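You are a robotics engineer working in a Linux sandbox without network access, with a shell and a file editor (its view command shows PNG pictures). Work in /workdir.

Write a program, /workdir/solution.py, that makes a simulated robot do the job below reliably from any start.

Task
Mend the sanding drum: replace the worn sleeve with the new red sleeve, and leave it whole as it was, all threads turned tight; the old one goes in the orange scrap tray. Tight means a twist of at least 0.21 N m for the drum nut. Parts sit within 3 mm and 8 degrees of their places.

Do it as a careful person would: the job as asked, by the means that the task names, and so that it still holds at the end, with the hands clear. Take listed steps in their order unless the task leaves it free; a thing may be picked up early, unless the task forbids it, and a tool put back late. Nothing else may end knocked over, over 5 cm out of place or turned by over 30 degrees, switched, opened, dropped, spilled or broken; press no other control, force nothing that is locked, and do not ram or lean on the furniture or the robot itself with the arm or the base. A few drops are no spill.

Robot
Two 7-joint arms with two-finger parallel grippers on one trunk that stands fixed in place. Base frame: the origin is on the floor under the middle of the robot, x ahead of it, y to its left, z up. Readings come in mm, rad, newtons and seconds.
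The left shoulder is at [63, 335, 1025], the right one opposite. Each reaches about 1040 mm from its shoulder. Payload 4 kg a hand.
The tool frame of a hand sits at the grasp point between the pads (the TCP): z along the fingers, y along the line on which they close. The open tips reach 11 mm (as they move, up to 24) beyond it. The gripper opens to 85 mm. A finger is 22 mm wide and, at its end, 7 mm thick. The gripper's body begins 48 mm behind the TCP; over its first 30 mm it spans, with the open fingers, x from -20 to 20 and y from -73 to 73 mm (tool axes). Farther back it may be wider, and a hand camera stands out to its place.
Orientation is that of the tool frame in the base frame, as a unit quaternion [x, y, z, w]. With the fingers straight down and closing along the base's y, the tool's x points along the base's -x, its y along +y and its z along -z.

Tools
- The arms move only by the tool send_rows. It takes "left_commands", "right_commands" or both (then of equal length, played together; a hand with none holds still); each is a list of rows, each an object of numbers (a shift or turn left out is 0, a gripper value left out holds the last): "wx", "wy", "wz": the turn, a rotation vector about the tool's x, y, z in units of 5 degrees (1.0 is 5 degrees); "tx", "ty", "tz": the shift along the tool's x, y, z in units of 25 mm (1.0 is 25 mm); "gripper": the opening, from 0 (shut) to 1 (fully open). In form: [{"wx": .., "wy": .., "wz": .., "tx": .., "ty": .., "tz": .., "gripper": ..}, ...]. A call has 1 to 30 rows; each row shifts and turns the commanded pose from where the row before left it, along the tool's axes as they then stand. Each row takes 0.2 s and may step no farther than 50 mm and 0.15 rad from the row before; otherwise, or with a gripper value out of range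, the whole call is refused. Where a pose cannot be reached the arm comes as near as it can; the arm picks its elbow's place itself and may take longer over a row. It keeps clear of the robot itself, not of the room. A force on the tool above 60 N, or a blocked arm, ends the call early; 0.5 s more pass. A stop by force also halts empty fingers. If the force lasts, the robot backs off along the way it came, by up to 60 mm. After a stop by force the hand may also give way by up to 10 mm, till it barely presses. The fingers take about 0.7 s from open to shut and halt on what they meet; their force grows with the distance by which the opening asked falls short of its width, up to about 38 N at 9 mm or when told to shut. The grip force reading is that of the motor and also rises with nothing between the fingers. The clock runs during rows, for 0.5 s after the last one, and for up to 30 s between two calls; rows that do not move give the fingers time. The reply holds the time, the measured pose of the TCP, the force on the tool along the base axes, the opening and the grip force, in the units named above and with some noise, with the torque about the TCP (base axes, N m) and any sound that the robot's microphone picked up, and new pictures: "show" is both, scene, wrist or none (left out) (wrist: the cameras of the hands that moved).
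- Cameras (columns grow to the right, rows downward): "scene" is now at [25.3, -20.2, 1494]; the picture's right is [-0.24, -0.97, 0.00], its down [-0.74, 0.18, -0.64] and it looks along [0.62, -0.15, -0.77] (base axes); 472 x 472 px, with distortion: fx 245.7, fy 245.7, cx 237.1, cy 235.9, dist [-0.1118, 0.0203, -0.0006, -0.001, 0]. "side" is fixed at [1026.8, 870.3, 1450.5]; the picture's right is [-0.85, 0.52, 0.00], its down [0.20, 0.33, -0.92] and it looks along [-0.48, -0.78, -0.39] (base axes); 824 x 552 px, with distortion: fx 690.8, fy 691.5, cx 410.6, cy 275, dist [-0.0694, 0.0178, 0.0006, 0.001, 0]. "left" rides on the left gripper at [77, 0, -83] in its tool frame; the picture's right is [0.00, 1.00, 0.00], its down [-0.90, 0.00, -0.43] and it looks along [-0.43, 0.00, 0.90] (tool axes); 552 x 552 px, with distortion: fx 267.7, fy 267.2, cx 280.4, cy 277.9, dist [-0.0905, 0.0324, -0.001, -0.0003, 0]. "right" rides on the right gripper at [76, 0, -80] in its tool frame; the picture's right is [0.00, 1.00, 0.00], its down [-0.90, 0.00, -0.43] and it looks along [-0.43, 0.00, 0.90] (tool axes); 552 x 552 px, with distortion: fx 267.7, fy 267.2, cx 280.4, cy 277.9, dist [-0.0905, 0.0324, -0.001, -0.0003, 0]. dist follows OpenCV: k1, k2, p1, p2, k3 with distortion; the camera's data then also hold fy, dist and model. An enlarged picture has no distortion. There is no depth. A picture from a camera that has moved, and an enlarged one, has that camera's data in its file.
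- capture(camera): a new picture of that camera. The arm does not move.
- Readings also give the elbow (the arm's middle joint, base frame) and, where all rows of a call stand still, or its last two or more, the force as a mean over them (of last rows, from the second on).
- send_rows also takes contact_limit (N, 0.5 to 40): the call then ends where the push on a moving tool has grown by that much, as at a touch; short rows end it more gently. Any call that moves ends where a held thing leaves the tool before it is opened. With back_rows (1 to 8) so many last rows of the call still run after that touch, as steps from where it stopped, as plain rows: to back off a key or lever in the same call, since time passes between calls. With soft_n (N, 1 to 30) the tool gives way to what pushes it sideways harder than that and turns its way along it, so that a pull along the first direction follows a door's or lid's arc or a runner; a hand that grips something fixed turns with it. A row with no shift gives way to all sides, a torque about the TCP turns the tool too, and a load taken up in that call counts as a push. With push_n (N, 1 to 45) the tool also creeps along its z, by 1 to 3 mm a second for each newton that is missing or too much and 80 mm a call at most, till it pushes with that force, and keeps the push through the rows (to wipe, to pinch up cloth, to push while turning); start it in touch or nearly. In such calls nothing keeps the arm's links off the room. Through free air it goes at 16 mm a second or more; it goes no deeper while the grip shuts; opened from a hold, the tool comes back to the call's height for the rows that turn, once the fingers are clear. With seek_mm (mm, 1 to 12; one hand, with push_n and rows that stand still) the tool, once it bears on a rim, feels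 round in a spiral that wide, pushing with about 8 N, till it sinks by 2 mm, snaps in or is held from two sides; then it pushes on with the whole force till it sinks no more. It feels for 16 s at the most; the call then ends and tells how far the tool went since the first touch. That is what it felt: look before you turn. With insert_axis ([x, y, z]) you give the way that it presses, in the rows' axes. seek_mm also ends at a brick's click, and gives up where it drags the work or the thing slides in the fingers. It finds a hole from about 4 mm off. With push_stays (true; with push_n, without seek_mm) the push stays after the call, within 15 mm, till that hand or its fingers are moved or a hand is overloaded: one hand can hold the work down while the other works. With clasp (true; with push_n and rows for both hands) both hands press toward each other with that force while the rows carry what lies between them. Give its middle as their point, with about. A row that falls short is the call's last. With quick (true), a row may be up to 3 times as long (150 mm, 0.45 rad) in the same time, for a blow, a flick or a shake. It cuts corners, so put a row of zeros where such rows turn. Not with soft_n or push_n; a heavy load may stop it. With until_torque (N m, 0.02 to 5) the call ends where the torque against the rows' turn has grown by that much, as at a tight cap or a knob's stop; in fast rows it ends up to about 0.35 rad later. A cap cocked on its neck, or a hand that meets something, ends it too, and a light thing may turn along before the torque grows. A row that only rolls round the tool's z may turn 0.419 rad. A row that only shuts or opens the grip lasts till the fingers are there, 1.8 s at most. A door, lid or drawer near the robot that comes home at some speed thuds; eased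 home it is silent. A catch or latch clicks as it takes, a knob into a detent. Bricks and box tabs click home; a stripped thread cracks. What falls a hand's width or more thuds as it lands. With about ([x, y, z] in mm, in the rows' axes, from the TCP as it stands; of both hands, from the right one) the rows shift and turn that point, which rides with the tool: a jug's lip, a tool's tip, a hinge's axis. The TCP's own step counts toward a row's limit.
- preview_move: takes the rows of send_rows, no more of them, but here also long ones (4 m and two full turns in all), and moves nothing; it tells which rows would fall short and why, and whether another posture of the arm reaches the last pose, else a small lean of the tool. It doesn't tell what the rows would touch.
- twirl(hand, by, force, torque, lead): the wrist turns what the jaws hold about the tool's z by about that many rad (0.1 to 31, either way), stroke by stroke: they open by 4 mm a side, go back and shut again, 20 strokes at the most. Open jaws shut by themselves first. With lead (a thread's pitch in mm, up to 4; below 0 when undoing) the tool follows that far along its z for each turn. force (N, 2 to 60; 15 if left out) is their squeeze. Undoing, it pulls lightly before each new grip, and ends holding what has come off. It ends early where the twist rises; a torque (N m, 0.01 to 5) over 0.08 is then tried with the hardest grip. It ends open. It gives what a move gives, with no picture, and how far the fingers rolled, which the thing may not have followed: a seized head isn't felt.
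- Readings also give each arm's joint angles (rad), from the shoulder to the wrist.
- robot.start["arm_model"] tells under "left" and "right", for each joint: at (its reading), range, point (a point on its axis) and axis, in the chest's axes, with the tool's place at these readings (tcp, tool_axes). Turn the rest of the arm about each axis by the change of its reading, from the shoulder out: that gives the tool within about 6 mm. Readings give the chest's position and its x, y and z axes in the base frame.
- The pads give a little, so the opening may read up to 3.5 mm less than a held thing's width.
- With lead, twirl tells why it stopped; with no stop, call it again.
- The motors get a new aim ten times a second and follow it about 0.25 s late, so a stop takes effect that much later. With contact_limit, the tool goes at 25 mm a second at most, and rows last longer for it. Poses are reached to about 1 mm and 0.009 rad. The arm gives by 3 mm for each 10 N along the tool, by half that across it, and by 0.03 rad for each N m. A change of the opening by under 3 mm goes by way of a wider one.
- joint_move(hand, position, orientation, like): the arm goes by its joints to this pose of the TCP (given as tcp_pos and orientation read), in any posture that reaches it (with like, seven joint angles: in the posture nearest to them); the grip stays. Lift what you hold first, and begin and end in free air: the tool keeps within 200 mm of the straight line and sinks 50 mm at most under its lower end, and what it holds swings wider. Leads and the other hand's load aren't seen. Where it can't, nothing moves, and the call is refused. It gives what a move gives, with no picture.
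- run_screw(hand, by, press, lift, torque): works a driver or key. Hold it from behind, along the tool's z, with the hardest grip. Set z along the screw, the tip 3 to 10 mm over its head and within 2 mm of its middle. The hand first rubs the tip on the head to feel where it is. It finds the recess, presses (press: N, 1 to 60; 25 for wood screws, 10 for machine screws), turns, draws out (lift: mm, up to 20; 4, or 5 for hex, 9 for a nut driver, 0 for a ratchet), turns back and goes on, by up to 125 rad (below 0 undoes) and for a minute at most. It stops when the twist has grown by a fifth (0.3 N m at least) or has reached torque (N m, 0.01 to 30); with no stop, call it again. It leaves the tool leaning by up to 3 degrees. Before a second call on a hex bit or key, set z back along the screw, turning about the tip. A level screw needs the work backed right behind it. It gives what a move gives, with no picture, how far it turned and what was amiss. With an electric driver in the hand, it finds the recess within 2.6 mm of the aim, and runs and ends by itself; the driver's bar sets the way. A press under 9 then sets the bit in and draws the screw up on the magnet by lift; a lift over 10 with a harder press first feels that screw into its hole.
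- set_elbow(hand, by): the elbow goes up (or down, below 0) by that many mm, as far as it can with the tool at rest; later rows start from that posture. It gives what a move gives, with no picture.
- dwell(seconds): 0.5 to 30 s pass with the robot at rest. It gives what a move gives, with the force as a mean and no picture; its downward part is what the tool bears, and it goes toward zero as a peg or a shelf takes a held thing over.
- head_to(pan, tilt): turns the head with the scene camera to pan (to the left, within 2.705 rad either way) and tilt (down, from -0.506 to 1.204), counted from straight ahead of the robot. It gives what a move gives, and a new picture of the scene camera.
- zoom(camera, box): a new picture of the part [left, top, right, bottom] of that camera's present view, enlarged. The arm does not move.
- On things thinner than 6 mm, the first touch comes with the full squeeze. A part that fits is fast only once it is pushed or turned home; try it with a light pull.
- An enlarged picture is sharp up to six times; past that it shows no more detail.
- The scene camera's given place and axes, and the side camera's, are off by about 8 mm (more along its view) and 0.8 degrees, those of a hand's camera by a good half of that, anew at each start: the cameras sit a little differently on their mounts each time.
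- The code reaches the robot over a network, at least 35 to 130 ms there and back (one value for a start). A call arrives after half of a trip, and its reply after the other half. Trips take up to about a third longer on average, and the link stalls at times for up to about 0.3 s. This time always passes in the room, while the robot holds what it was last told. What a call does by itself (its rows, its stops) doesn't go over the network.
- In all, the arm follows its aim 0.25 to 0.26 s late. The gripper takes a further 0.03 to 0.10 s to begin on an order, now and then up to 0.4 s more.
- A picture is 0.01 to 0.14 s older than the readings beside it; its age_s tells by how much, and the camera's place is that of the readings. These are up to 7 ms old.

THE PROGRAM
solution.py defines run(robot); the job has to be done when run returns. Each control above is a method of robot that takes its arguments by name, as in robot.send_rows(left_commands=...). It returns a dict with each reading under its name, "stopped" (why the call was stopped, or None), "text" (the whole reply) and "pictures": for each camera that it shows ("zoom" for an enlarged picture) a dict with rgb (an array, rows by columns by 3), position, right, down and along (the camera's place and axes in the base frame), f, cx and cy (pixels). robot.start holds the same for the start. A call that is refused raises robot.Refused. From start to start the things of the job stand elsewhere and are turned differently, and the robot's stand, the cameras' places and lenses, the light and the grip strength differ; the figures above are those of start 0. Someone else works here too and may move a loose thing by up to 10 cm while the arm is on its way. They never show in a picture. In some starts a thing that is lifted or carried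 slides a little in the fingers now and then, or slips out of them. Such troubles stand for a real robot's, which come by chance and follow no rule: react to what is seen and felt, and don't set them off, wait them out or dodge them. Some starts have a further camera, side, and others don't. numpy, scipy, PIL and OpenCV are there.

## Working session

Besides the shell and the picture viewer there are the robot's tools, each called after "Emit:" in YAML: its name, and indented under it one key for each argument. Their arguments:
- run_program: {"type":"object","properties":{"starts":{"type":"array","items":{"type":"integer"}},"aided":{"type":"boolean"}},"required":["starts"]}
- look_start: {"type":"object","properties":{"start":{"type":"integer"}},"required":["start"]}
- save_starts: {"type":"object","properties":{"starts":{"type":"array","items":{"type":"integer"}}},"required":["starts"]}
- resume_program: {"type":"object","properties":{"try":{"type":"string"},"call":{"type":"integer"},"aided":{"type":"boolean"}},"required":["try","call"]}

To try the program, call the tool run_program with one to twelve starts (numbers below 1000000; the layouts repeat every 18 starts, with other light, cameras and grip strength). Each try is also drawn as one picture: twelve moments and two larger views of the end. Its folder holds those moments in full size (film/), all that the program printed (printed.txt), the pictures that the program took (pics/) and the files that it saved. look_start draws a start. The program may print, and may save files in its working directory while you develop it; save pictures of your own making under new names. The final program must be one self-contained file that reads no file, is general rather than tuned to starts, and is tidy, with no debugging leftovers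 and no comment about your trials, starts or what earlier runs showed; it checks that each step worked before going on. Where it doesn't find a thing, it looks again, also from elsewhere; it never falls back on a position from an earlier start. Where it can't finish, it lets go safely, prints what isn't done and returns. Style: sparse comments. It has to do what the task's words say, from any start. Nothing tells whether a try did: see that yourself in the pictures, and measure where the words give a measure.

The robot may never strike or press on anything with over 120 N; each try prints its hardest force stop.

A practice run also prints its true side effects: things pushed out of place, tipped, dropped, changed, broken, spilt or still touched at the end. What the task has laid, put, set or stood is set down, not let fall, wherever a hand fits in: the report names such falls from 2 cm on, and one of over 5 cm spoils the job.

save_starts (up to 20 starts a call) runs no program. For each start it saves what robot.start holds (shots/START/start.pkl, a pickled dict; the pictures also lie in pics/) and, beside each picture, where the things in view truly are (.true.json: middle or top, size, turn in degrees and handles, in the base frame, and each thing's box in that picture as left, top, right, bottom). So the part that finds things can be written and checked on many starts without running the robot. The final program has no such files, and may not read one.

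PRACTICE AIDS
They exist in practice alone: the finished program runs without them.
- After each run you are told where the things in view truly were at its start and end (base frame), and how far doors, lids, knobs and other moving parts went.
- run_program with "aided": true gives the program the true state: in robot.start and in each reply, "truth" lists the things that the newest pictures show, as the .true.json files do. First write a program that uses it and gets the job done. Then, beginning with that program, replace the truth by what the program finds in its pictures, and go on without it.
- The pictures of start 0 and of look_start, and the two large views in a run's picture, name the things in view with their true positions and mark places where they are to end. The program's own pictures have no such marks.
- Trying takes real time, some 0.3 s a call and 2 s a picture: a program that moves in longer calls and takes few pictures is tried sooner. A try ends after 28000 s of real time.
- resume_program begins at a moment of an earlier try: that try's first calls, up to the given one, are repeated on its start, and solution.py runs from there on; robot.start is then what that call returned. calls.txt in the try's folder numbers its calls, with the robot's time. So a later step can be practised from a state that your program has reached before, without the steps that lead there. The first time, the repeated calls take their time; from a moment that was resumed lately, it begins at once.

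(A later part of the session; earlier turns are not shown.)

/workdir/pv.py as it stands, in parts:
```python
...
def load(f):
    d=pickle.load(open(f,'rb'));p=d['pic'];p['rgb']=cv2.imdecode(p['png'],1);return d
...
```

Emit:
run_program:
  starts: [25,28,31,32,33,34,35,36]

```text
start 25: the program ran to its end; ended at 572 s after 310 calls; force stops 0; side effects: none; picture: runs/018_start25/film.png
truly, at the start (base frame, mm): new red sleeve middle [468.0, 125.0, 823.0], turned -15.0 degrees; blue parting ring middle [455.0, 30.0, 879.0], turned 90.0 degrees; yellow sleeve middle [455.0, 30.0, 896.0], turned 90.0 degrees; pressure plate middle [455.0, 30.0, 913.0], turned 90.0 degrees; drum nut middle [455.0, 30.0, 924.0], turned 90.0 degrees; worn sleeve middle [455.0, 30.0, 862.0], turned 90.0 degrees; scrap top [455.0, -105.0, 814.0], turned 90.0 degrees; orange scrap tray middle [455.0, -105.0, 824.0], turned 90.0 degrees; drum arbor middle [455.0, 30.0, 870.0], turned 90.0 degrees; drum repair board middle [425.0, 30.0, 819.0], turned 90.0 degrees; hilt button middle [651.0, -15.0, 839.0], slid to -0.0 (shut 0.0, open 2.0); prop hilt middle [653.0, -66.0, 818.0], turned 93.0 degrees; paste wax tin lid middle [760.0, -40.0, 830.0], turned 90.0 degrees
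truly, at the end (base frame, mm): new red sleeve middle [454.0, 30.0, 862.0], turned 65.0 degrees; blue parting ring middle [455.0, 30.0, 879.0], turned 79.0 degrees; yellow sleeve middle [454.0, 30.0, 896.0], turned 77.0 degrees; pressure plate middle [454.0, 30.0, 912.0], turned 75.0 degrees; drum nut middle [455.0, 30.0, 923.0], turned 140.0 degrees; worn sleeve middle [453.0, -106.0, 827.0], turned 105.0 degrees; scrap top [453.0, -105.0, 814.0], turned 89.0 degrees; drum arbor middle [455.0, 30.0, 870.0], turned 83.0 degrees; drum repair board middle [425.0, 30.0, 819.0], turned 89.0 degrees; orange scrap tray middle [453.0, -105.0, 824.0], turned 89.0 degrees; hilt button middle [651.0, -15.0, 839.0], slid to -0.0 (shut 0.0, open 2.0); prop hilt middle [653.0, -66.0, 818.0], turned 93.0 degrees; paste wax tin lid middle [760.0, -40.0, 830.0], turned 90.0 degrees; paste wax tin middle [760.0, -40.0, 816.0], turned 90.0 degrees; wooden mallet middle [840.0, 160.0, 829.0], turned 176.0 degrees
truly, parts that move: hilt button slides from 0 (shut) to 2 (open) mm: -0 at the start, -0 to -0 on the way, -0 at the end
The drum is mended.
calls 310 time 572.0

start 28: the program ran to its end; ended at 618 s after 331 calls; force stops 0; side effects: none; picture: runs/018_start28/film.png
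truly, at the start (base frame, mm): new red sleeve middle [460.0, 75.0, 823.0], turned 159.0 degrees; blue parting ring middle [583.0, -11.0, 879.0], turned 135.0 degrees; yellow sleeve middle [583.0, -11.0, 896.0], turned 135.0 degrees; pressure plate middle [583.0, -11.0, 913.0], turned 135.0 degrees; drum nut middle [583.0, -11.0, 924.0], turned 135.0 degrees; worn sleeve middle [583.0, -11.0, 862.0], turned 135.0 degrees; scrap top [679.0, -106.0, 814.0], turned 135.0 degrees; drum arbor middle [583.0, -11.0, 870.0], turned 135.0 degrees; drum repair board middle [562.0, -32.0, 819.0], turned 135.0 degrees; orange scrap tray middle [679.0, -106.0, 824.0], turned 135.0 degrees
truly, at the end (base frame, mm): new red sleeve middle [582.0, -11.0, 862.0], turned 178.0 degrees; blue parting ring middle [582.0, -10.0, 879.0], turned 141.0 degrees; yellow sleeve middle [582.0, -11.0, 896.0], turned 139.0 degrees; pressure plate middle [583.0, -11.0, 912.0], turned 123.0 degrees; drum nut middle [582.0, -10.0, 923.0], turned 86.0 degrees; worn sleeve middle [678.0, -108.0, 827.0], turned 124.0 degrees; scrap top [677.0, -107.0, 814.0], turned 135.0 degrees; drum arbor middle [582.0, -10.0, 870.0], turned 129.0 degrees; drum repair board middle [561.0, -31.0, 819.0], turned 134.0 degrees; orange scrap tray middle [677.0, -107.0, 824.0], turned 135.0 degrees; hilt button middle [754.0, 96.0, 839.0], slid to -0.0 (shut 0.0, open 2.0); prop hilt middle [792.0, 62.0, 818.0], turned 138.0 degrees; paste wax tin lid middle [849.0, 156.0, 830.0], turned 135.0 degrees; paste wax tin middle [849.0, 156.0, 816.0], turned 135.0 degrees; wooden mallet middle [764.0, 354.0, 829.0], turned -139.0 degrees
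truly, parts that move: hilt button slides from 0 (shut) to 2 (open) mm: -0 at the start, -0 to -0 on the way, -0 at the end
The drum is mended.
calls 331 time 618.4

start 31: the program ran to its end; ended at 632 s after 352 calls; force stops 0; side effects: none; picture: runs/018_start31/film.png
truly, at the start (base frame, mm): new red sleeve middle [379.0, 140.0, 823.0], turned 63.0 degrees; blue parting ring middle [405.0, -20.0, 879.0], turned 90.0 degrees; yellow sleeve middle [405.0, -20.0, 896.0], turned 90.0 degrees; pressure plate middle [405.0, -20.0, 913.0], turned 90.0 degrees; drum nut middle [405.0, -20.0, 924.0], turned 90.0 degrees; worn sleeve middle [405.0, -20.0, 862.0], turned 90.0 degrees; scrap top [405.0, -155.0, 814.0], turned 90.0 degrees; drum arbor middle [405.0, -20.0, 870.0], turned 90.0 degrees; orange scrap tray middle [405.0, -155.0, 824.0], turned 90.0 degrees; drum repair board middle [375.0, -20.0, 819.0], turned 90.0 degrees; hilt button middle [601.0, -65.0, 839.0], slid to -0.0 (shut 0.0, open 2.0); wooden mallet middle [790.0, 110.0, 829.0], turned 176.0 degrees
truly, at the end (base frame, mm): new red sleeve middle [403.0, -20.0, 862.0], turned 41.0 degrees; blue parting ring middle [403.0, -20.0, 879.0], turned -99.0 degrees; yellow sleeve middle [403.0, -20.0, 896.0], turned 140.0 degrees; pressure plate middle [402.0, -21.0, 912.0], turned 91.0 degrees; drum nut middle [403.0, -20.0, 923.0], turned 177.0 degrees; worn sleeve middle [389.0, -157.0, 827.0], turned 90.0 degrees; scrap top [390.0, -155.0, 814.0], turned 85.0 degrees; drum arbor middle [403.0, -20.0, 870.0], turned 79.0 degrees; drum repair board middle [373.0, -17.0, 819.0], turned 84.0 degrees; orange scrap tray middle [390.0, -155.0, 824.0], turned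 85.0 degrees; hilt button middle [601.0, -65.0, 839.0], slid to -0.0 (shut 0.0, open 2.0); prop hilt middle [603.0, -116.0, 818.0], turned 93.0 degrees; paste wax tin lid middle [710.0, -90.0, 830.0], turned 90.0 degrees; paste wax tin middle [710.0, -90.0, 816.0], turned 90.0 degrees; wooden mallet middle [790.0, 110.0, 829.0], turned 176.0 degrees
truly, parts that move: hilt button slides from 0 (shut) to 2 (open) mm: -0 at the start, -0 to -0 on the way, -0 at the end
Trying again: the parting ring left the fingers.
Trying again: the pressure plate is not where it was.
The drum is mended.
calls 352 time 631.8

start 32: the program ran to its end; ended at 566 s after 312 calls; force stops 0; side effects: none; picture: runs/018_start32/film.png
truly, at the start (base frame, mm): new red sleeve middle [397.0, 116.0, 823.0], turned 94.0 degrees; blue parting ring middle [455.0, 30.0, 879.0], turned 90.0 degrees; yellow sleeve middle [455.0, 30.0, 896.0], turned 90.0 degrees; pressure plate middle [455.0, 30.0, 913.0], turned 90.0 degrees; drum nut middle [455.0, 30.0, 924.0], turned 90.0 degrees; worn sleeve middle [455.0, 30.0, 862.0], turned 90.0 degrees; scrap top [455.0, -105.0, 814.0], turned 90.0 degrees; orange scrap tray middle [455.0, -105.0, 824.0], turned 90.0 degrees; drum arbor middle [455.0, 30.0, 870.0], turned 90.0 degrees; drum repair board middle [425.0, 30.0, 819.0], turned 90.0 degrees; prop hilt middle [653.0, -66.0, 818.0], turned 93.0 degrees; hilt button middle [651.0, -15.0, 839.0], slid to -0.0 (shut 0.0, open 2.0); paste wax tin lid middle [760.0, -40.0, 830.0], turned 90.0 degrees; paste wax tin middle [760.0, -40.0, 816.0], turned 90.0 degrees
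truly, at the end (base frame, mm): new red sleeve middle [455.0, 29.0, 862.0], turned 112.0 degrees; blue parting ring middle [455.0, 30.0, 879.0], turned 80.0 degrees; yellow sleeve middle [454.0, 29.0, 896.0], turned 78.0 degrees; pressure plate middle [455.0, 30.0, 912.0], turned 71.0 degrees; drum nut middle [454.0, 30.0, 923.0], turned 141.0 degrees; worn sleeve middle [454.0, -106.0, 827.0], turned 108.0 degrees; scrap top [453.0, -105.0, 814.0], turned 89.0 degrees; drum arbor middle [454.0, 30.0, 870.0], turned 83.0 degrees; drum repair board middle [424.0, 30.0, 819.0], turned 89.0 degrees; orange scrap tray middle [453.0, -105.0, 824.0], turned 89.0 degrees; hilt button middle [651.0, -15.0, 839.0], slid to -0.0 (shut 0.0, open 2.0); prop hilt middle [653.0, -66.0, 818.0], turned 93.0 degrees; paste wax tin lid middle [760.0, -40.0, 830.0], turned 90.0 degrees; paste wax tin middle [760.0, -40.0, 816.0], turned 90.0 degrees; wooden mallet middle [840.0, 160.0, 829.0], turned 176.0 degrees
truly, parts that move: hilt button slides from 0 (shut) to 2 (open) mm: -0 at the start, -0 to -0 on the way, -0 at the end
The drum is mended.
calls 312 time 565.7

start 33: the program ran to its end; ended at 11 s after 4 calls; force stops 0; side effects: none; picture: runs/018_start33/film.png
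truly, at the start (base frame, mm): new red sleeve middle [409.0, -101.0, 823.0], turned -59.0 degrees; blue parting ring middle [513.0, -81.0, 879.0], turned 135.0 degrees; yellow sleeve middle [513.0, -81.0, 896.0], turned 135.0 degrees; pressure plate middle [513.0, -81.0, 913.0], turned 135.0 degrees; drum nut middle [513.0, -81.0, 924.0], turned 135.0 degrees; worn sleeve middle [513.0, -81.0, 862.0], turned 135.0 degrees; scrap top [608.0, -177.0, 814.0], turned 135.0 degrees; drum arbor middle [513.0, -81.0, 870.0], turned 135.0 degrees; drum repair board middle [491.0, -103.0, 819.0], turned 135.0 degrees; orange scrap tray middle [608.0, -177.0, 824.0], turned 135.0 degrees
truly, at the end (base frame, mm): new red sleeve middle [409.0, -101.0, 823.0], turned -59.0 degrees; blue parting ring middle [513.0, -81.0, 879.0], turned 135.0 degrees; yellow sleeve middle [513.0, -81.0, 896.0], turned 135.0 degrees; pressure plate middle [513.0, -81.0, 913.0], turned 135.0 degrees; drum nut middle [513.0, -81.0, 924.0], turned 135.0 degrees; worn sleeve middle [513.0, -81.0, 862.0], turned 135.0 degrees; scrap top [608.0, -177.0, 814.0], turned 135.0 degrees; drum arbor middle [513.0, -81.0, 870.0], turned 135.0 degrees; drum repair board middle [491.0, -103.0, 819.0], turned 135.0 degrees; orange scrap tray middle [608.0, -177.0, 824.0], turned 135.0 degrees; hilt button middle [683.0, 25.0, 839.0], slid to -0.0 (shut 0.0, open 2.0); prop hilt middle [721.0, -9.0, 818.0], turned 138.0 degrees
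truly, parts that move: hilt button slides from 0 (shut) to 2 (open) mm: -0 at the start, -0 to -0 on the way, -0 at the end
Trying again: a move ended early: stopped in row 9 (right hand): the arm was blocked; the commanded pose is now the measured one.
Trying again: a move ended early: fell short.
Stopped: a move ended early: fell short.
Not done: the worn sleeve is not in the tray; the drum is not seen whole with the red sleeve; the nut is not tightened.
calls 4 time 11.4

start 34: the program ran to its end; ended at 559 s after 315 calls; force stops 0; side effects: none; picture: runs/018_start34/film.png
truly, at the start (base frame, mm): new red sleeve middle [447.0, -13.0, 823.0], turned -38.0 degrees; blue parting ring middle [513.0, -81.0, 879.0], turned 135.0 degrees; yellow sleeve middle [513.0, -81.0, 896.0], turned 135.0 degrees; pressure plate middle [513.0, -81.0, 913.0], turned 135.0 degrees; drum nut middle [513.0, -81.0, 924.0], turned 135.0 degrees; worn sleeve middle [513.0, -81.0, 862.0], turned 135.0 degrees; scrap top [608.0, -177.0, 814.0], turned 135.0 degrees; drum arbor middle [513.0, -81.0, 870.0], turned 135.0 degrees; drum repair board middle [491.0, -103.0, 819.0], turned 135.0 degrees; hilt button middle [683.0, 25.0, 839.0], slid to -0.0 (shut 0.0, open 2.0); wooden mallet middle [693.0, 283.0, 829.0], turned -139.0 degrees; prop hilt middle [721.0, -9.0, 818.0], turned 138.0 degrees; orange scrap tray middle [608.0, -177.0, 824.0], turned 135.0 degrees; paste wax tin lid middle [778.0, 85.0, 830.0], turned 135.0 degrees; paste wax tin middle [778.0, 85.0, 816.0], turned 135.0 degrees
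truly, at the end (base frame, mm): new red sleeve middle [513.0, -81.0, 862.0], turned -19.0 degrees; blue parting ring middle [512.0, -82.0, 879.0], turned 128.0 degrees; yellow sleeve middle [512.0, -82.0, 896.0], turned 127.0 degrees; pressure plate middle [513.0, -81.0, 912.0], turned 142.0 degrees; drum nut middle [512.0, -82.0, 923.0], turned 5.0 degrees; worn sleeve middle [609.0, -178.0, 827.0], turned 124.0 degrees; scrap top [607.0, -178.0, 814.0], turned 134.0 degrees; drum arbor middle [512.0, -82.0, 870.0], turned 130.0 degrees; drum repair board middle [491.0, -103.0, 819.0], turned 134.0 degrees; orange scrap tray middle [607.0, -178.0, 824.0], turned 134.0 degrees; hilt button middle [683.0, 25.0, 839.0], slid to -0.0 (shut 0.0, open 2.0); prop hilt middle [721.0, -9.0, 818.0], turned 138.0 degrees; wooden mallet middle [693.0, 283.0, 829.0], turned -139.0 degrees; paste wax tin lid middle [778.0, 85.0, 830.0], turned 135.0 degrees; paste wax tin middle [778.0, 85.0, 816.0], turned 135.0 degrees
truly, parts that move: hilt button slides from 0 (shut) to 2 (open) mm: -0 at the start, -0 to -0 on the way, -0 at the end
The drum is mended.
calls 315 time 559.2

start 35: the program ran to its end; ended at 606 s after 312 calls; force stops 0; side effects: none; picture: runs/018_start35/film.png
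truly, at the start (base frame, mm): new red sleeve middle [515.0, 93.0, 823.0], turned -8.0 degrees; blue parting ring middle [583.0, -11.0, 879.0], turned 135.0 degrees; yellow sleeve middle [583.0, -11.0, 896.0], turned 135.0 degrees; pressure plate middle [583.0, -11.0, 913.0], turned 135.0 degrees; drum nut middle [583.0, -11.0, 924.0], turned 135.0 degrees; worn sleeve middle [583.0, -11.0, 862.0], turned 135.0 degrees; scrap top [679.0, -106.0, 814.0], turned 135.0 degrees; drum arbor middle [583.0, -11.0, 870.0], turned 135.0 degrees; drum repair board middle [562.0, -32.0, 819.0], turned 135.0 degrees
truly, at the end (base frame, mm): new red sleeve middle [584.0, -9.0, 862.0], turned -7.0 degrees; blue parting ring middle [583.0, -10.0, 879.0], turned 138.0 degrees; yellow sleeve middle [583.0, -10.0, 896.0], turned 137.0 degrees; pressure plate middle [583.0, -10.0, 912.0], turned 135.0 degrees; drum nut middle [583.0, -10.0, 923.0], turned -11.0 degrees; worn sleeve middle [675.0, -110.0, 827.0], turned 108.0 degrees; scrap top [675.0, -110.0, 814.0], turned 132.0 degrees; drum arbor middle [583.0, -10.0, 870.0], turned 128.0 degrees; drum repair board middle [561.0, -30.0, 819.0], turned 132.0 degrees; orange scrap tray middle [675.0, -110.0, 824.0], turned 132.0 degrees; hilt button middle [754.0, 96.0, 839.0], slid to -0.0 (shut 0.0, open 2.0); prop hilt middle [792.0, 62.0, 818.0], turned 138.0 degrees; paste wax tin lid middle [849.0, 156.0, 830.0], turned 135.0 degrees; paste wax tin middle [849.0, 156.0, 816.0], turned 135.0 degrees; wooden mallet middle [764.0, 354.0, 829.0], turned -139.0 degrees
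truly, parts that move: hilt button slides from 0 (shut) to 2 (open) mm: -0 at the start, -0 to -0 on the way, -0 at the end
The drum is mended.
calls 312 time 605.9

start 36: the program ran to its end; ended at 594 s after 317 calls; force stops 0; side effects: none; picture: runs/018_start36/film.png
truly, at the start (base frame, mm): new red sleeve middle [426.0, 37.0, 823.0], turned -143.0 degrees; blue parting ring middle [583.0, -11.0, 879.0], turned 135.0 degrees; yellow sleeve middle [583.0, -11.0, 896.0], turned 135.0 degrees; pressure plate middle [583.0, -11.0, 913.0], turned 135.0 degrees; drum nut middle [583.0, -11.0, 924.0], turned 135.0 degrees; worn sleeve middle [583.0, -11.0, 862.0], turned 135.0 degrees; scrap top [679.0, -106.0, 814.0], turned 135.0 degrees; drum arbor middle [583.0, -11.0, 870.0], turned 135.0 degrees; drum repair board middle [562.0, -32.0, 819.0], turned 135.0 degrees; orange scrap tray middle [679.0, -106.0, 824.0], turned 135.0 degrees; wooden mallet middle [764.0, 354.0, 829.0], turned -139.0 degrees; hilt button middle [754.0, 96.0, 839.0], slid to -0.0 (shut 0.0, open 2.0)
truly, at the end (base frame, mm): new red sleeve middle [583.0, -11.0, 862.0], turned -142.0 degrees; blue parting ring middle [583.0, -11.0, 879.0], turned 139.0 degrees; yellow sleeve middle [583.0, -11.0, 896.0], turned 137.0 degrees; pressure plate middle [584.0, -12.0, 912.0], turned 150.0 degrees; drum nut middle [583.0, -11.0, 923.0], turned -7.0 degrees; worn sleeve middle [678.0, -107.0, 827.0], turned 110.0 degrees; scrap top [677.0, -107.0, 814.0], turned 134.0 degrees; drum arbor middle [583.0, -11.0, 870.0], turned 128.0 degrees; drum repair board middle [561.0, -32.0, 819.0], turned 134.0 degrees; orange scrap tray middle [677.0, -107.0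, 824.0], turned 134.0 degrees; hilt button middle [754.0, 96.0, 839.0], slid to -0.0 (shut 0.0, open 2.0); prop hilt middle [792.0, 62.0, 818.0], turned 138.0 degrees; paste wax tin lid middle [849.0, 156.0, 830.0], turned 135.0 degrees; wooden mallet middle [764.0, 354.0, 829.0], turned -139.0 degrees; paste wax tin middle [849.0, 156.0, 816.0], turned 135.0 degrees
truly, parts that move: hilt button slides from 0 (shut) to 2 (open) mm: -0 at the start, -0 to -0 on the way, -0 at the end
The drum is mended.
calls 317 time 594.0
```

```bash
cd /workdir; cat runs/018_start33/log.txt | cut -c1-300; python - <<'EOF'
import pickle,glob,numpy as np
np.set_printoptions(precision=2,suppress=True,linewidth=200)
for s in list(range(18))+list(range(100,120)):
    d=pickle.load(open(f'shots/{s}/start.pkl','rb'))
    print(s,s%18,'R',d['right_tcp_pos'],np.array(d['right_joint angles']),d['right_elbow'],'| L',d['left_tcp_pos'],np.array(d['left_joint angles']))
print(d['arm_model']['right']['range'])
EOF
```

```text
[1 3s] send_rows 0r  [368.1, -275.5, 1178.4] F[0.0, 0.2, 0.3] M[-0.02, 0.0, -0.02] w85.0 g0.1 q7 2.669  
[2 10s] send_rows 9r  [482.7, -77.7, 1174.8] F[0.3, -0.2, -0.3] M[0.0, 0.01, 0.03] w85.0 g0.0 q7 2.119 stopped in row 9 (right hand): the arm was blocked; the commanded pose is now the measured 
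[2 10s] >> TROUBLE a move ended early: stopped in row 9 (right hand): the arm was blocked; the commanded pose is now the measured one
[3 11s] send_rows 2r  [482.7, -77.7, 1174.8] F[0.3, -0.2, -0.3] M[0.01, 0.01, 0.02] w85.0 g0.1 q7 2.119  
[3 11s] >> TROUBLE a move ended early: fell short
[4 11s] send_rows 2r  [482.7, -77.7, 1174.8] F[-0.9, -0.4, -0.3] M[0.03, -0.03, 0.02] w85.0 g0.0 q7 2.119  
[4 11s] >> TROUBLE a move ended early: fell short
0 0 R [407.9, -212.2, 1166.3] [-0.29  0.2  -0.78  1.31  0.14  1.69  2.67] [133.2, -358.6, 1439.1] | L [355.6, 122.1, 1180.1] [ 0.52  0.12 -0.1   1.3   0.01  1.72  2.52]
1 1 R [324.8, -189.9, 1205.7] [ 0.8  -0.03  0.31  1.37  0.01  1.79  2.65] [57.6, -344.8, 1446.0] | L [425.3, 174.5, 1108.3] [ 0.03  0.23 -0.49  1.42  0.11  1.51  2.63]
2 2 R [434.2, -151.2, 1124.8] [-0.06  0.32 -0.74  1.31  0.21  1.59  2.5 ] [184.9, -347.7, 1426.0] | L [405.0, 217.6, 1161.3] [-0.33  0.18 -0.8   1.34  0.13  1.67  2.69]
3 3 R [404.0, -363.3, 1164.8] [ 1.1   0.2   1.5   1.43 -0.2   1.7  -2.76] [111.3, -251.3, 1435.7] | L [453.0, 79.0, 1105.7] [ 0.36  0.39 -0.33  1.2   0.12  1.57  2.47]
4 4 R [426.5, -171.8, 1154.2] [-0.12  0.28 -0.75  1.26  0.19  1.67  2.55] [171.8, -352.2, 1427.8] | L [357.1, 118.5, 1145.0] [ 0.29  0.14 -0.39  1.4   0.05  1.61  2.47]
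5 5 R [392.0, -240.1, 1152.7] [-0.78  0.3  -1.42  1.42  0.3   1.67  2.54] [140.9, -420.9, 1429.3] | L [434.2, 151.3, 1106.6] [-0.03  0.31 -0.67  1.37  0.19  1.53  2.52]
6 6 R [389.9, -244.0, 1159.7] [-0.8   0.29 -1.42  1.4   0.29  1.69  2.56] [132.5, -418.7, 1428.3] | L [355.2, 123.9, 1187.5] [ 0.56  0.12 -0.06  1.28  0.01  1.75  2.53]
7 7 R [433.7, -152.3, 1134.0] [ 0.03  0.29 -0.59  1.28  0.16  1.61  2.55] [177.0, -331.6, 1429.8] | L [346.9, 145.5, 1169.6] [0.57 0.07 0.01 1.39 0.   1.68 2.57]
8 8 R [446.8, -108.5, 1083.5] [ 0.19  0.36 -0.49  1.33  0.17  1.48  2.47] [207.0, -309.0, 1420.1] | L [395.9, 234.2, 1174.3] [-0.13  0.11 -0.47  1.34  0.05  1.7   2.81]
9 9 R [318.8, -199.7, 1205.5] [ 0.94 -0.06  0.44  1.4   0.02  1.79  2.65] [50.9, -351.0, 1445.2] | L [366.7, 83.8, 1156.3] [ 0.69  0.19  0.02  1.29 -0.    1.66  2.47]
10 10 R [339.4, -162.2, 1200.5] [ 0.53  0.04 -0.01  1.32  0.    1.78  2.6 ] [79.4, -327.9, 1444.3] | L [409.6, 208.9, 1141.6] [-0.51  0.29 -1.15  1.38  0.27  1.63  2.53]
11 11 R [407.5, -213.0, 1150.0] [-0.45  0.24 -1.01  1.37  0.2   1.64  2.61] [140.6, -377.3, 1435.3] | L [436.4, 145.0, 1083.5] [-0.04  0.33 -0.7   1.42  0.21  1.47  2.48]
12 12 R [367.9, -276.1, 1183.2] [ 2.04 -0.45  1.21  1.44  0.44  1.84  2.4 ] [147.2, -485.6, 1405.6] | L [354.7, 125.6, 1159.9] [ 0.56  0.11 -0.05  1.38  0.01  1.66  2.53]
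13 13 R [399.2, -228.1, 1148.8] [-0.7   0.36 -1.44  1.4   0.36  1.68  2.46] [163.7, -430.1, 1419.6] | L [351.8, 133.8, 1177.5] [ 0.51  0.1  -0.09  1.33  0.01  1.71  2.54]
14 14 R [363.1, -98.6, 1146.4] [ 0.65  0.16  0.01  1.36 -0.    1.62  2.49] [114.7, -295.2, 1442.3] | L [422.5, 181.9, 1137.5] [-0.15  0.25 -0.72  1.34  0.16  1.61  2.59]
15 15 R [377.8, -262.6, 1161.8] [ 2.16 -0.53  1.22  1.49  0.51  1.82  2.29] [182.2, -495.9, 1393.7] | L [449.8, 95.3, 1083.4] [ 0.33  0.36 -0.33  1.31  0.12  1.49  2.5 ]
16 16 R [334.4, -172.0, 1174.0] [ 0.44  0.01 -0.08  1.44  0.    1.69  2.62] [65.5, -333.1, 1445.1] | L [452.4, 82.3, 1108.4] [ 0.39  0.38 -0.27  1.2   0.1   1.57  2.5 ]
17 17 R [343.7, -152.7, 1201.7] [ 0.53  0.07 -0.02  1.29  0.    1.78  2.58] [86.5, -322.4, 1445.7] | L [334.0, 172.7, 1208.6] [ 0.58  0.02  0.06  1.32 -0.    1.8   2.63]
100 10 R [341.4, -157.6, 1167.5] [ 0.25  0.05 -0.31  1.42  0.02  1.67  2.58] [82.2, -331.3, 1446.3] | L [421.0, 185.1, 1143.9] [ 0.07  0.2  -0.4   1.33  0.08  1.62  2.68]
101 11 R [344.6, -151.0, 1177.7] [ 0.55  0.06 -0.    1.38  0.    1.71  2.58] [83.9, -321.6, 1446.3] | L [432.9, 154.7, 1131.8] [ 0.03  0.28 -0.58  1.3   0.15  1.6   2.56]
102 12 R [400.7, -225.7, 1110.4] [-0.69  0.34 -1.37  1.52  0.34  1.55  2.48] [159.2, -426.3, 1427.4] | L [454.6, 69.9, 1121.0] [ 0.45  0.4  -0.22  1.13  0.08  1.62  2.49]
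103 13 R [406.3, -215.7, 1147.7] [-0.46  0.23 -1.01  1.38  0.19  1.63  2.62] [137.8, -377.4, 1439.1] | L [430.5, 161.3, 1129.7] [ 0.11  0.25 -0.43  1.32  0.1   1.59  2.62]
104 14 R [422.6, -181.1, 1140.3] [-0.03  0.23 -0.55  1.33  0.12  1.61  2.64] [149.9, -341.1, 1433.8] | L [422.1, 182.3, 1141.4] [ 0.11  0.2  -0.36  1.34  0.07  1.61  2.68]
105 15 R [393.4, -238.0, 1139.2] [-0.42  0.13 -0.79  1.46  0.09  1.59  2.78] [101.8, -357.2, 1446.0] | L [366.6, 84.1, 1154.8] [ 0.57  0.2  -0.13  1.29  0.03  1.66  2.44]
106 16 R [433.8, -327.8, 1118.3] [ 2.11 -0.56  1.44  1.5   0.56  1.7   2.52] [185.4, -514.1, 1381.5] | L [364.5, 92.1, 1179.8] [ 0.55  0.19 -0.14  1.22  0.03  1.73  2.45]
107 17 R [331.2, -178.4, 1186.2] [ 0.5   0.   -0.01  1.41  0.    1.73  2.63] [65.1, -334.3, 1447.7] | L [345.6, 148.5, 1199.8] [ 0.54  0.07 -0.03  1.29  0.    1.78  2.58]
108 0 R [331.0, -179.0, 1193.3] [0.51 0.   0.   1.38 0.   1.75 2.64] [63.4, -334.9, 1447.3] | L [362.0, 102.4, 1152.4] [ 0.56  0.16 -0.1   1.35  0.02  1.64  2.48]
109 1 R [339.0, -162.9, 1204.5] [ 0.52  0.04 -0.02  1.31  0.    1.79  2.61] [78.1, -324.9, 1448.5] | L [442.5, 124.7, 1125.2] [ 0.16  0.33 -0.49  1.25  0.15  1.6   2.52]
110 2 R [446.9, -108.2, 1083.5] [ 0.21  0.36 -0.46  1.33  0.16  1.48  2.48] [203.4, -307.4, 1416.7] | L [377.2, 263.5, 1126.6] [ 2.16 -0.58  1.2   1.6   0.55  1.74  2.22]
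111 3 R [385.4, -250.9, 1126.7] [ 2.18 -0.51  1.31  1.58  0.49  1.69  2.3 ] [182.3, -488.0, 1396.1] | L [452.5, 82.1, 1083.6] [ 0.36  0.39 -0.31  1.27  0.12  1.5   2.48]
112 4 R [351.0, -135.5, 1156.9] [ 0.26  0.1  -0.37  1.4   0.04  1.64  2.51] [103.0, -323.4, 1444.3] | L [421.4, 184.0, 1159.9] [-0.06  0.23 -0.59  1.27  0.13  1.68  2.63]
113 5 R [366.9, -277.7, 1177.7] [ 2.   -0.44  1.22  1.47  0.42  1.81  2.43] [143.0, -480.8, 1407.6] | L [372.4, 53.3, 1187.8] [ 0.67  0.27 -0.08  1.09  0.02  1.78  2.4 ]
114 6 R [400.0, -226.8, 1142.9] [-0.35  0.15 -0.76  1.43  0.1   1.6   2.74] [110.0, -356.8, 1441.3] | L [446.7, 109.3, 1083.3] [ 0.22  0.36 -0.45  1.34  0.15  1.48  2.49]
115 7 R [359.6, -110.6, 1151.4] [ 0.61  0.14 -0.02  1.37  0.    1.63  2.51] [111.0, -299.1, 1441.8] | L [397.3, 231.4, 1166.6] [-0.01  0.11 -0.33  1.37  0.04  1.67  2.82]
116 8 R [440.1, -133.0, 1123.9] [ 0.12  0.32 -0.53  1.27  0.16  1.59  2.52] [186.0, -322.3, 1427.3] | L [385.4, 250.6, 1147.1] [ 2.08 -0.3   1.47  1.51  0.3   1.66  2.55]
117 9 R [396.6, -232.7, 1126.3] [-0.74  0.33 -1.39  1.48  0.32  1.6   2.51] [146.5, -424.5, 1425.6] | L [445.4, 114.9, 1115.6] [ 0.19  0.35 -0.48  1.25  0.16  1.58  2.49]
118 10 R [334.9, -171.5, 1173.5] [ 0.42  0.02 -0.1   1.44  0.    1.69  2.62] [67.1, -331.2, 1444.4] | L [349.6, 138.8, 1200.9] [ 0.38  0.1  -0.23  1.26  0.02  1.78  2.54]
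119 11 R [345.0, -150.9, 1170.3] [ 0.36  0.06 -0.21  1.4   0.01  1.68  2.57] [85.2, -326.8, 1447.4] | L [345.6, 148.4, 1201.5] [ 0.52  0.08 -0.05  1.28  0.    1.78  2.57]
[[-3.05433, 3.05433], [-2.19911, 2.19911], [-3.05433, 3.05433], [0.03491, 2.53073], [-3.05433, 3.05433], [-2.04204, 2.04204], [-3.05433, 3.05433]]
```

View /workdir/runs/018_start33/film.png

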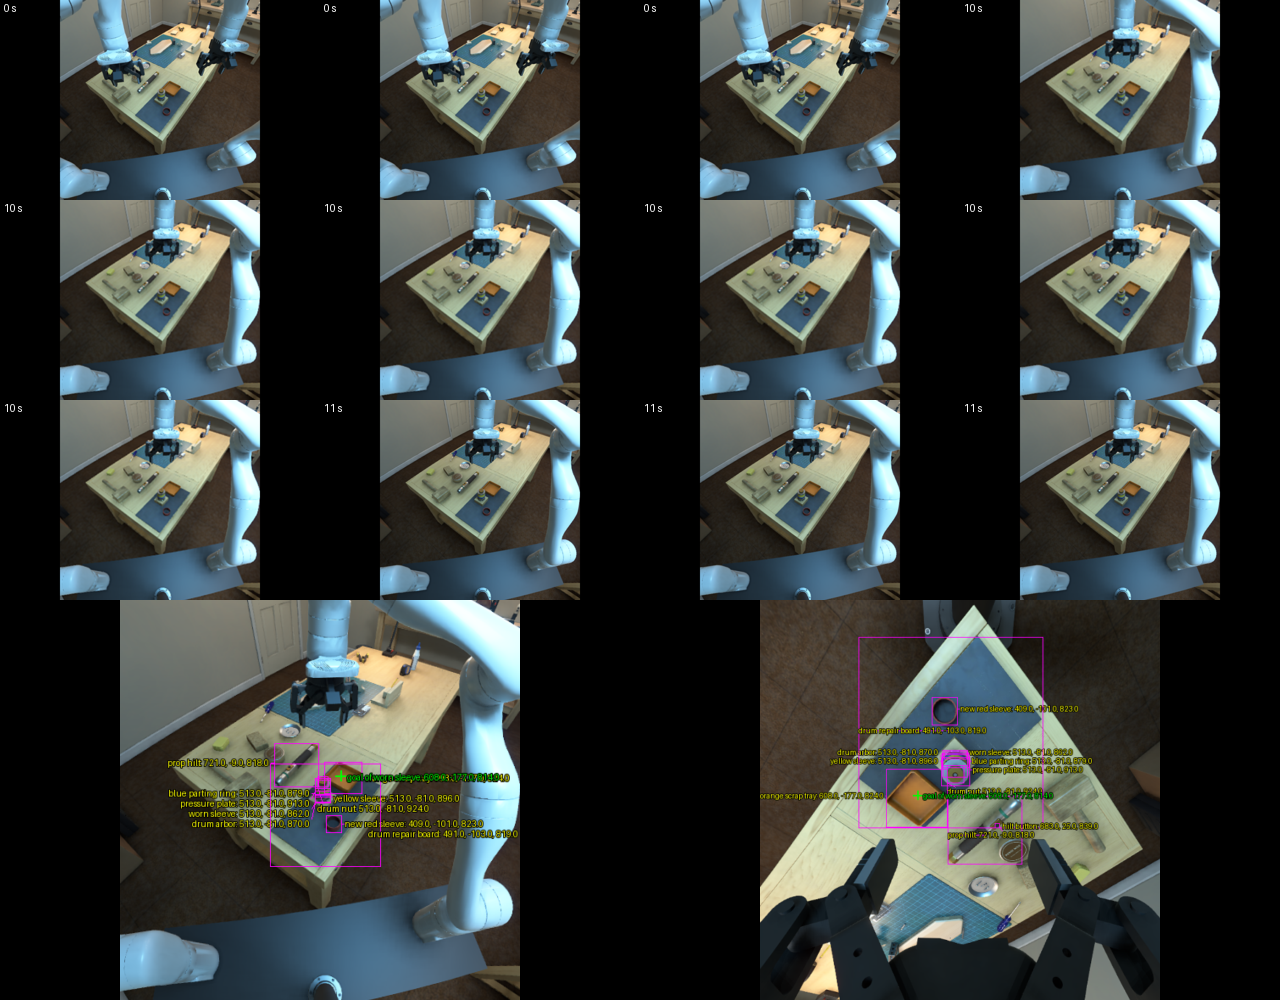

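```bash
cd /workdir && python - <<'EOF'
import pickle,glob,numpy as np
np.set_printoptions(precision=2,suppress=True,linewidth=200)
for r in sorted(glob.glob('runs/01[468]_*')):
    Q=[];E=[]
    for f in sorted(glob.glob(r+'/p0*.pkl')):
        d=pickle.load(open(f,'rb'))['reply']; Q.append(d['right_joint angles']);E.append(d['right_elbow'])
    if not Q: print(r,'none');continue
    Q=np.array(Q);E=np.array(E)
    print(r[5:],'first',Q[0],'min',Q.min(0)[:6],'max',Q.max(0)[:6],'elbow z',E[:,2].min())
EOF
ls runs/018_start33 runs/018_start33/*/ | head -40; cat runs/018_start33/calls.txt
```

```text
014_start1 first [ 0.61  0.61  0.14  0.48 -0.09  2.05  2.61] min [-0.16  0.61 -1.18  0.25 -0.96  1.  ] max [0.84 1.15 1.23 1.52 0.87 2.05] elbow z 1201.8
014_start11 first [ 0.24  0.65 -0.87  0.78  0.5   1.87  2.3 ] min [-0.6   0.31 -1.84  0.36 -0.87  0.99] max [1.53 1.06 1.58 2.29 1.05 2.04] elbow z 1237.3
014_start12 first [ 0.5   0.58 -0.2   0.62  0.12  1.95  2.52] min [-0.5   0.33 -1.55  0.62 -0.78  0.91] max [1.13 1.1  1.32 1.86 1.1  1.95] elbow z 1222.2
014_start2 first [ 0.27  0.6  -0.68  0.89  0.37  1.76  2.35] min [-0.12  0.6  -1.28  0.64 -1.07  0.95] max [1.22 1.11 1.48 1.59 0.94 1.89] elbow z 1217.1
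runs/014_start3 none
014_start4 first [ 0.3   0.62 -0.69  0.76  0.39  1.86  2.36] min [ 0.02  0.62 -0.98  0.2  -0.53  1.1 ] max [0.64 1.27 0.61 1.38 0.76 1.89] elbow z 1153.4
014_start5 first [ 0.21  0.69 -1.05  0.76  0.63  1.92  2.24] min [-0.64  0.42 -1.41  0.76 -0.84  1.03] max [1.18 0.99 1.4  1.84 0.89 1.92] elbow z 1260.2
014_start6 first [ 0.22  0.69 -1.04  0.74  0.63  1.94  2.25] min [-0.3   0.55 -1.4   0.72 -0.89  1.01] max [1.06 1.08 1.31 1.76 0.99 1.94] elbow z 1227.6
014_start8 first [ 0.33  0.56 -0.47  1.04  0.24  1.59  2.41] min [-0.12  0.56 -1.34  0.59 -1.08  1.08] max [1.31 1.15 1.46 1.57 0.96 1.84] elbow z 1203.3
014_start9 first [ 0.58  0.61  0.04  0.48 -0.02  2.05  2.58] min [-0.32  0.61 -1.29  0.48 -1.1   1.04] max [1.01 1.1  1.58 1.68 0.93 2.05] elbow z 1218.6
016_start2 first [ 0.27  0.6  -0.68  0.89  0.37  1.76  2.35] min [-0.01  0.6  -1.29  0.48 -1.09  1.09] max [1.2  1.14 1.47 1.55 0.96 1.88] elbow z 1205.1
016_start3 first [ 0.94  0.64  1.03  0.76 -0.58  1.95 -2.6 ] min [-0.46  0.46 -1.43  0.71 -1.11  1.02] max [1.13 1.1  1.76 1.89 1.07 1.95] elbow z 1219.5
016_start4 first [ 0.3   0.61 -0.69  0.76  0.39  1.86  2.36] min [-0.03  0.61 -0.99  0.23 -0.54  1.1 ] max [0.64 1.27 0.63 1.24 0.84 1.91] elbow z 1152.1
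016_start5 first [ 0.21  0.69 -1.05  0.76  0.63  1.92  2.24] min [-0.61  0.43 -1.54  0.76 -0.99  0.96] max [1.26 1.1  1.65 1.78 1.11 1.92] elbow z 1219.1
018_start25 first [ 0.31  0.57 -0.56  0.92  0.3   1.72  2.39] min [-0.32  0.42 -1.46  0.35 -1.01  1.  ] max [1.36 1.26 1.62 2.03 1.11 1.89] elbow z 1158.7
018_start28 first [ 0.21  0.61 -0.75  1.03  0.4   1.63  2.31] min [-0.12  0.61 -0.96  0.34 -1.09  1.12] max [0.99 1.11 1.41 1.44 0.76 1.96] elbow z 1217.3
018_start31 first [ 0.54  0.57 -0.06  0.66  0.04  1.92  2.56] min [ 0.07  0.05 -0.25  0.34 -1.12  0.64] max [1.7  1.13 2.04 2.25 0.12 2.03] elbow z 1199.2
018_start32 first [ 0.2   0.62 -0.77  1.03  0.42  1.64  2.3 ] min [-0.3   0.41 -1.38  0.9  -0.94  0.95] max [1.36 1.01 1.56 2.02 0.97 1.86] elbow z 1249.4
runs/018_start33 none
018_start34 first [ 0.45  0.57 -0.3   0.69  0.17  1.9   2.49] min [-0.44  0.32 -1.49  0.69 -1.15  0.95] max [1.26 1.09 1.87 1.8  1.1  1.98] elbow z 1220.6
018_start35 first [ 0.28  0.66 -0.86  0.69  0.52  1.94  2.32] min [-0.21  0.66 -1.8   0.38 -1.06  1.11] max [0.98 1.33 1.39 1.51 1.67 1.95] elbow z 1134.3
018_start36 first [ 0.18  0.65 -0.91  0.95  0.51  1.73  2.25] min [-0.2   0.65 -1.8   0.38 -1.07  1.1 ] max [0.99 1.33 1.4  1.51 1.67 1.96] elbow z 1128.6
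runs/018_start33:
calls.txt
film
film.png
log.txt
pics
printed.txt
solution.py

runs/018_start33/film/:
00_0s.png
01_0s.png
02_0s.png
03_10s.png
04_10s.png
05_10s.png
06_10s.png
07_10s.png
08_10s.png
09_11s.png
10_11s.png
11_11s.png

runs/018_start33/pics/:
000_left.json
000_left.png
000_right.json
000_right.png
000_scene.json
000_scene.png
000_side.json
000_side.png
1 3.0 s send_rows
2 9.9 s send_rows
3 10.6 s send_rows
4 11.4 s send_rows
```

Emit:
save_starts:
  starts: [33]

```text
shots/33: start.pkl, pics/000_scene.true.json, pics/000_right.true.json, pics/000_left.true.json, pics/000_side.true.json
```

```bash
cd /workdir && cat > solution.py <<'EOF'
def run(robot):
    s=robot.start
    print(s['right_joint angles'],s['right_tcp_pos'],s['right_elbow'],s['left_tcp_pos'])
    for like in ([0.5,0.6,-0.2,0.7,0.1,1.9,2.5],[0.5,0.6,0,0.7,0,1.9,2.6]):
        for pos in ([500,-50,1170],[430,-150,1120]):
            try:
                r=robot.joint_move(hand='right',position=pos,orientation=[0,1,0,0],like=like)
                print(r['time_s'],r['right_joint angles'],r['right_tcp_pos'],r['right_orientation'],r['right_elbow'],r['stopped'])
            except robot.Refused as e:
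                print('refused',e)
    print(r['text'][-400:])
EOF
python -c "
import pickle
d=pickle.load(open('shots/33/start.pkl','rb'));print(d['right_joint angles'],d['right_tcp_pos'])"
```

```text
[1.833, -0.25, 1.325, 1.461, 0.246, 1.737, 2.669] [368.1, -275.4, 1178.4]
```

Emit:
resume_program:
  try: "018_start33"
  call: 2

```text
start 33: the program ran to its end; ended at 25 s after 4 calls; force stops 0; side effects: none; picture: runs/020_start33/film.png
truly, at the start (base frame, mm): new red sleeve middle [409.0, -101.0, 823.0], turned -59.0 degrees; blue parting ring middle [513.0, -81.0, 879.0], turned 135.0 degrees; yellow sleeve middle [513.0, -81.0, 896.0], turned 135.0 degrees; pressure plate middle [513.0, -81.0, 913.0], turned 135.0 degrees; drum nut middle [513.0, -81.0, 924.0], turned 135.0 degrees; worn sleeve middle [513.0, -81.0, 862.0], turned 135.0 degrees; scrap top [608.0, -177.0, 814.0], turned 135.0 degrees; drum arbor middle [513.0, -81.0, 870.0], turned 135.0 degrees; drum repair board middle [491.0, -103.0, 819.0], turned 135.0 degrees; orange scrap tray middle [608.0, -177.0, 824.0], turned 135.0 degrees
truly, at the end (base frame, mm): new red sleeve middle [409.0, -101.0, 823.0], turned -59.0 degrees; blue parting ring middle [513.0, -81.0, 879.0], turned 135.0 degrees; yellow sleeve middle [513.0, -81.0, 896.0], turned 135.0 degrees; pressure plate middle [513.0, -81.0, 913.0], turned 135.0 degrees; drum nut middle [513.0, -81.0, 924.0], turned 135.0 degrees; worn sleeve middle [513.0, -81.0, 862.0], turned 135.0 degrees; scrap top [608.0, -177.0, 814.0], turned 135.0 degrees; drum arbor middle [513.0, -81.0, 870.0], turned 135.0 degrees; drum repair board middle [491.0, -103.0, 819.0], turned 135.0 degrees; orange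 scrap tray middle [608.0, -177.0, 824.0], turned 135.0 degrees; hilt button middle [683.0, 25.0, 839.0], slid to -0.0 (shut 0.0, open 2.0); prop hilt middle [721.0, -9.0, 818.0], turned 138.0 degrees
truly, parts that move: hilt button slides from 0 (shut) to 2 (open) mm: -0 at the start, -0 to -0 on the way, -0 at the end
[3.081, -0.716, 1.621, 0.929, 0.808, 1.96, 2.119] [482.7, -77.8, 1175.0] [332.3, -336.5, 1342.3] [435.7, 470.9, 1170.0]
17.2 [0.485, 0.567, -0.216, 0.695, 0.124, 1.887, 2.515] [499.6, -49.6, 1170.0] [-0.001, 1.0, -0.001, 0.002] [261.4, -230.6, 1382.1] None
19.6 [-0.103, 0.321, -0.799, 1.332, 0.225, 1.58, 2.475] [429.9, -150.0, 1120.4] [0.001, 1.0, 0.002, 0.0] [187.7, -348.6, 1425.6] None
22.2 [0.543, 0.56, -0.054, 0.695, 0.026, 1.888, 2.564] [500.1, -49.6, 1169.7] [-0.001, 1.0, 0.001, -0.001] [255.2, -218.5, 1380.5] None
24.6 [0.257, 0.246, -0.258, 1.346, 0.061, 1.555, 2.627] [430.0, -149.9, 1120.0] [0.003, 1.0, 0.001, 0.0] [159.5, -311.5, 1433.7] None
orientation: [0.003, 1.0, 0.001, 0.0]
right_ft_force: [-0.5, 0.2, 1.1]
right_moment: [-0.01, 0.01, 0.04]
right_width: 85.0
right_grip_force: 0.0
right_joint angles: [0.257, 0.246, -0.258, 1.346, 0.061, 1.555, 2.627]
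right_elbow: [159.5, -311.5, 1433.7]
chest position: [-0.2, -0.0, 1024.8]
chest axes: [[1.0, 0.0, 0.0], [0.0, 1.0, 0.0], [0.0, 0.0, 1.0]]
head pan, tilt: [-0.15, 0.942]
stops so far: 1
```

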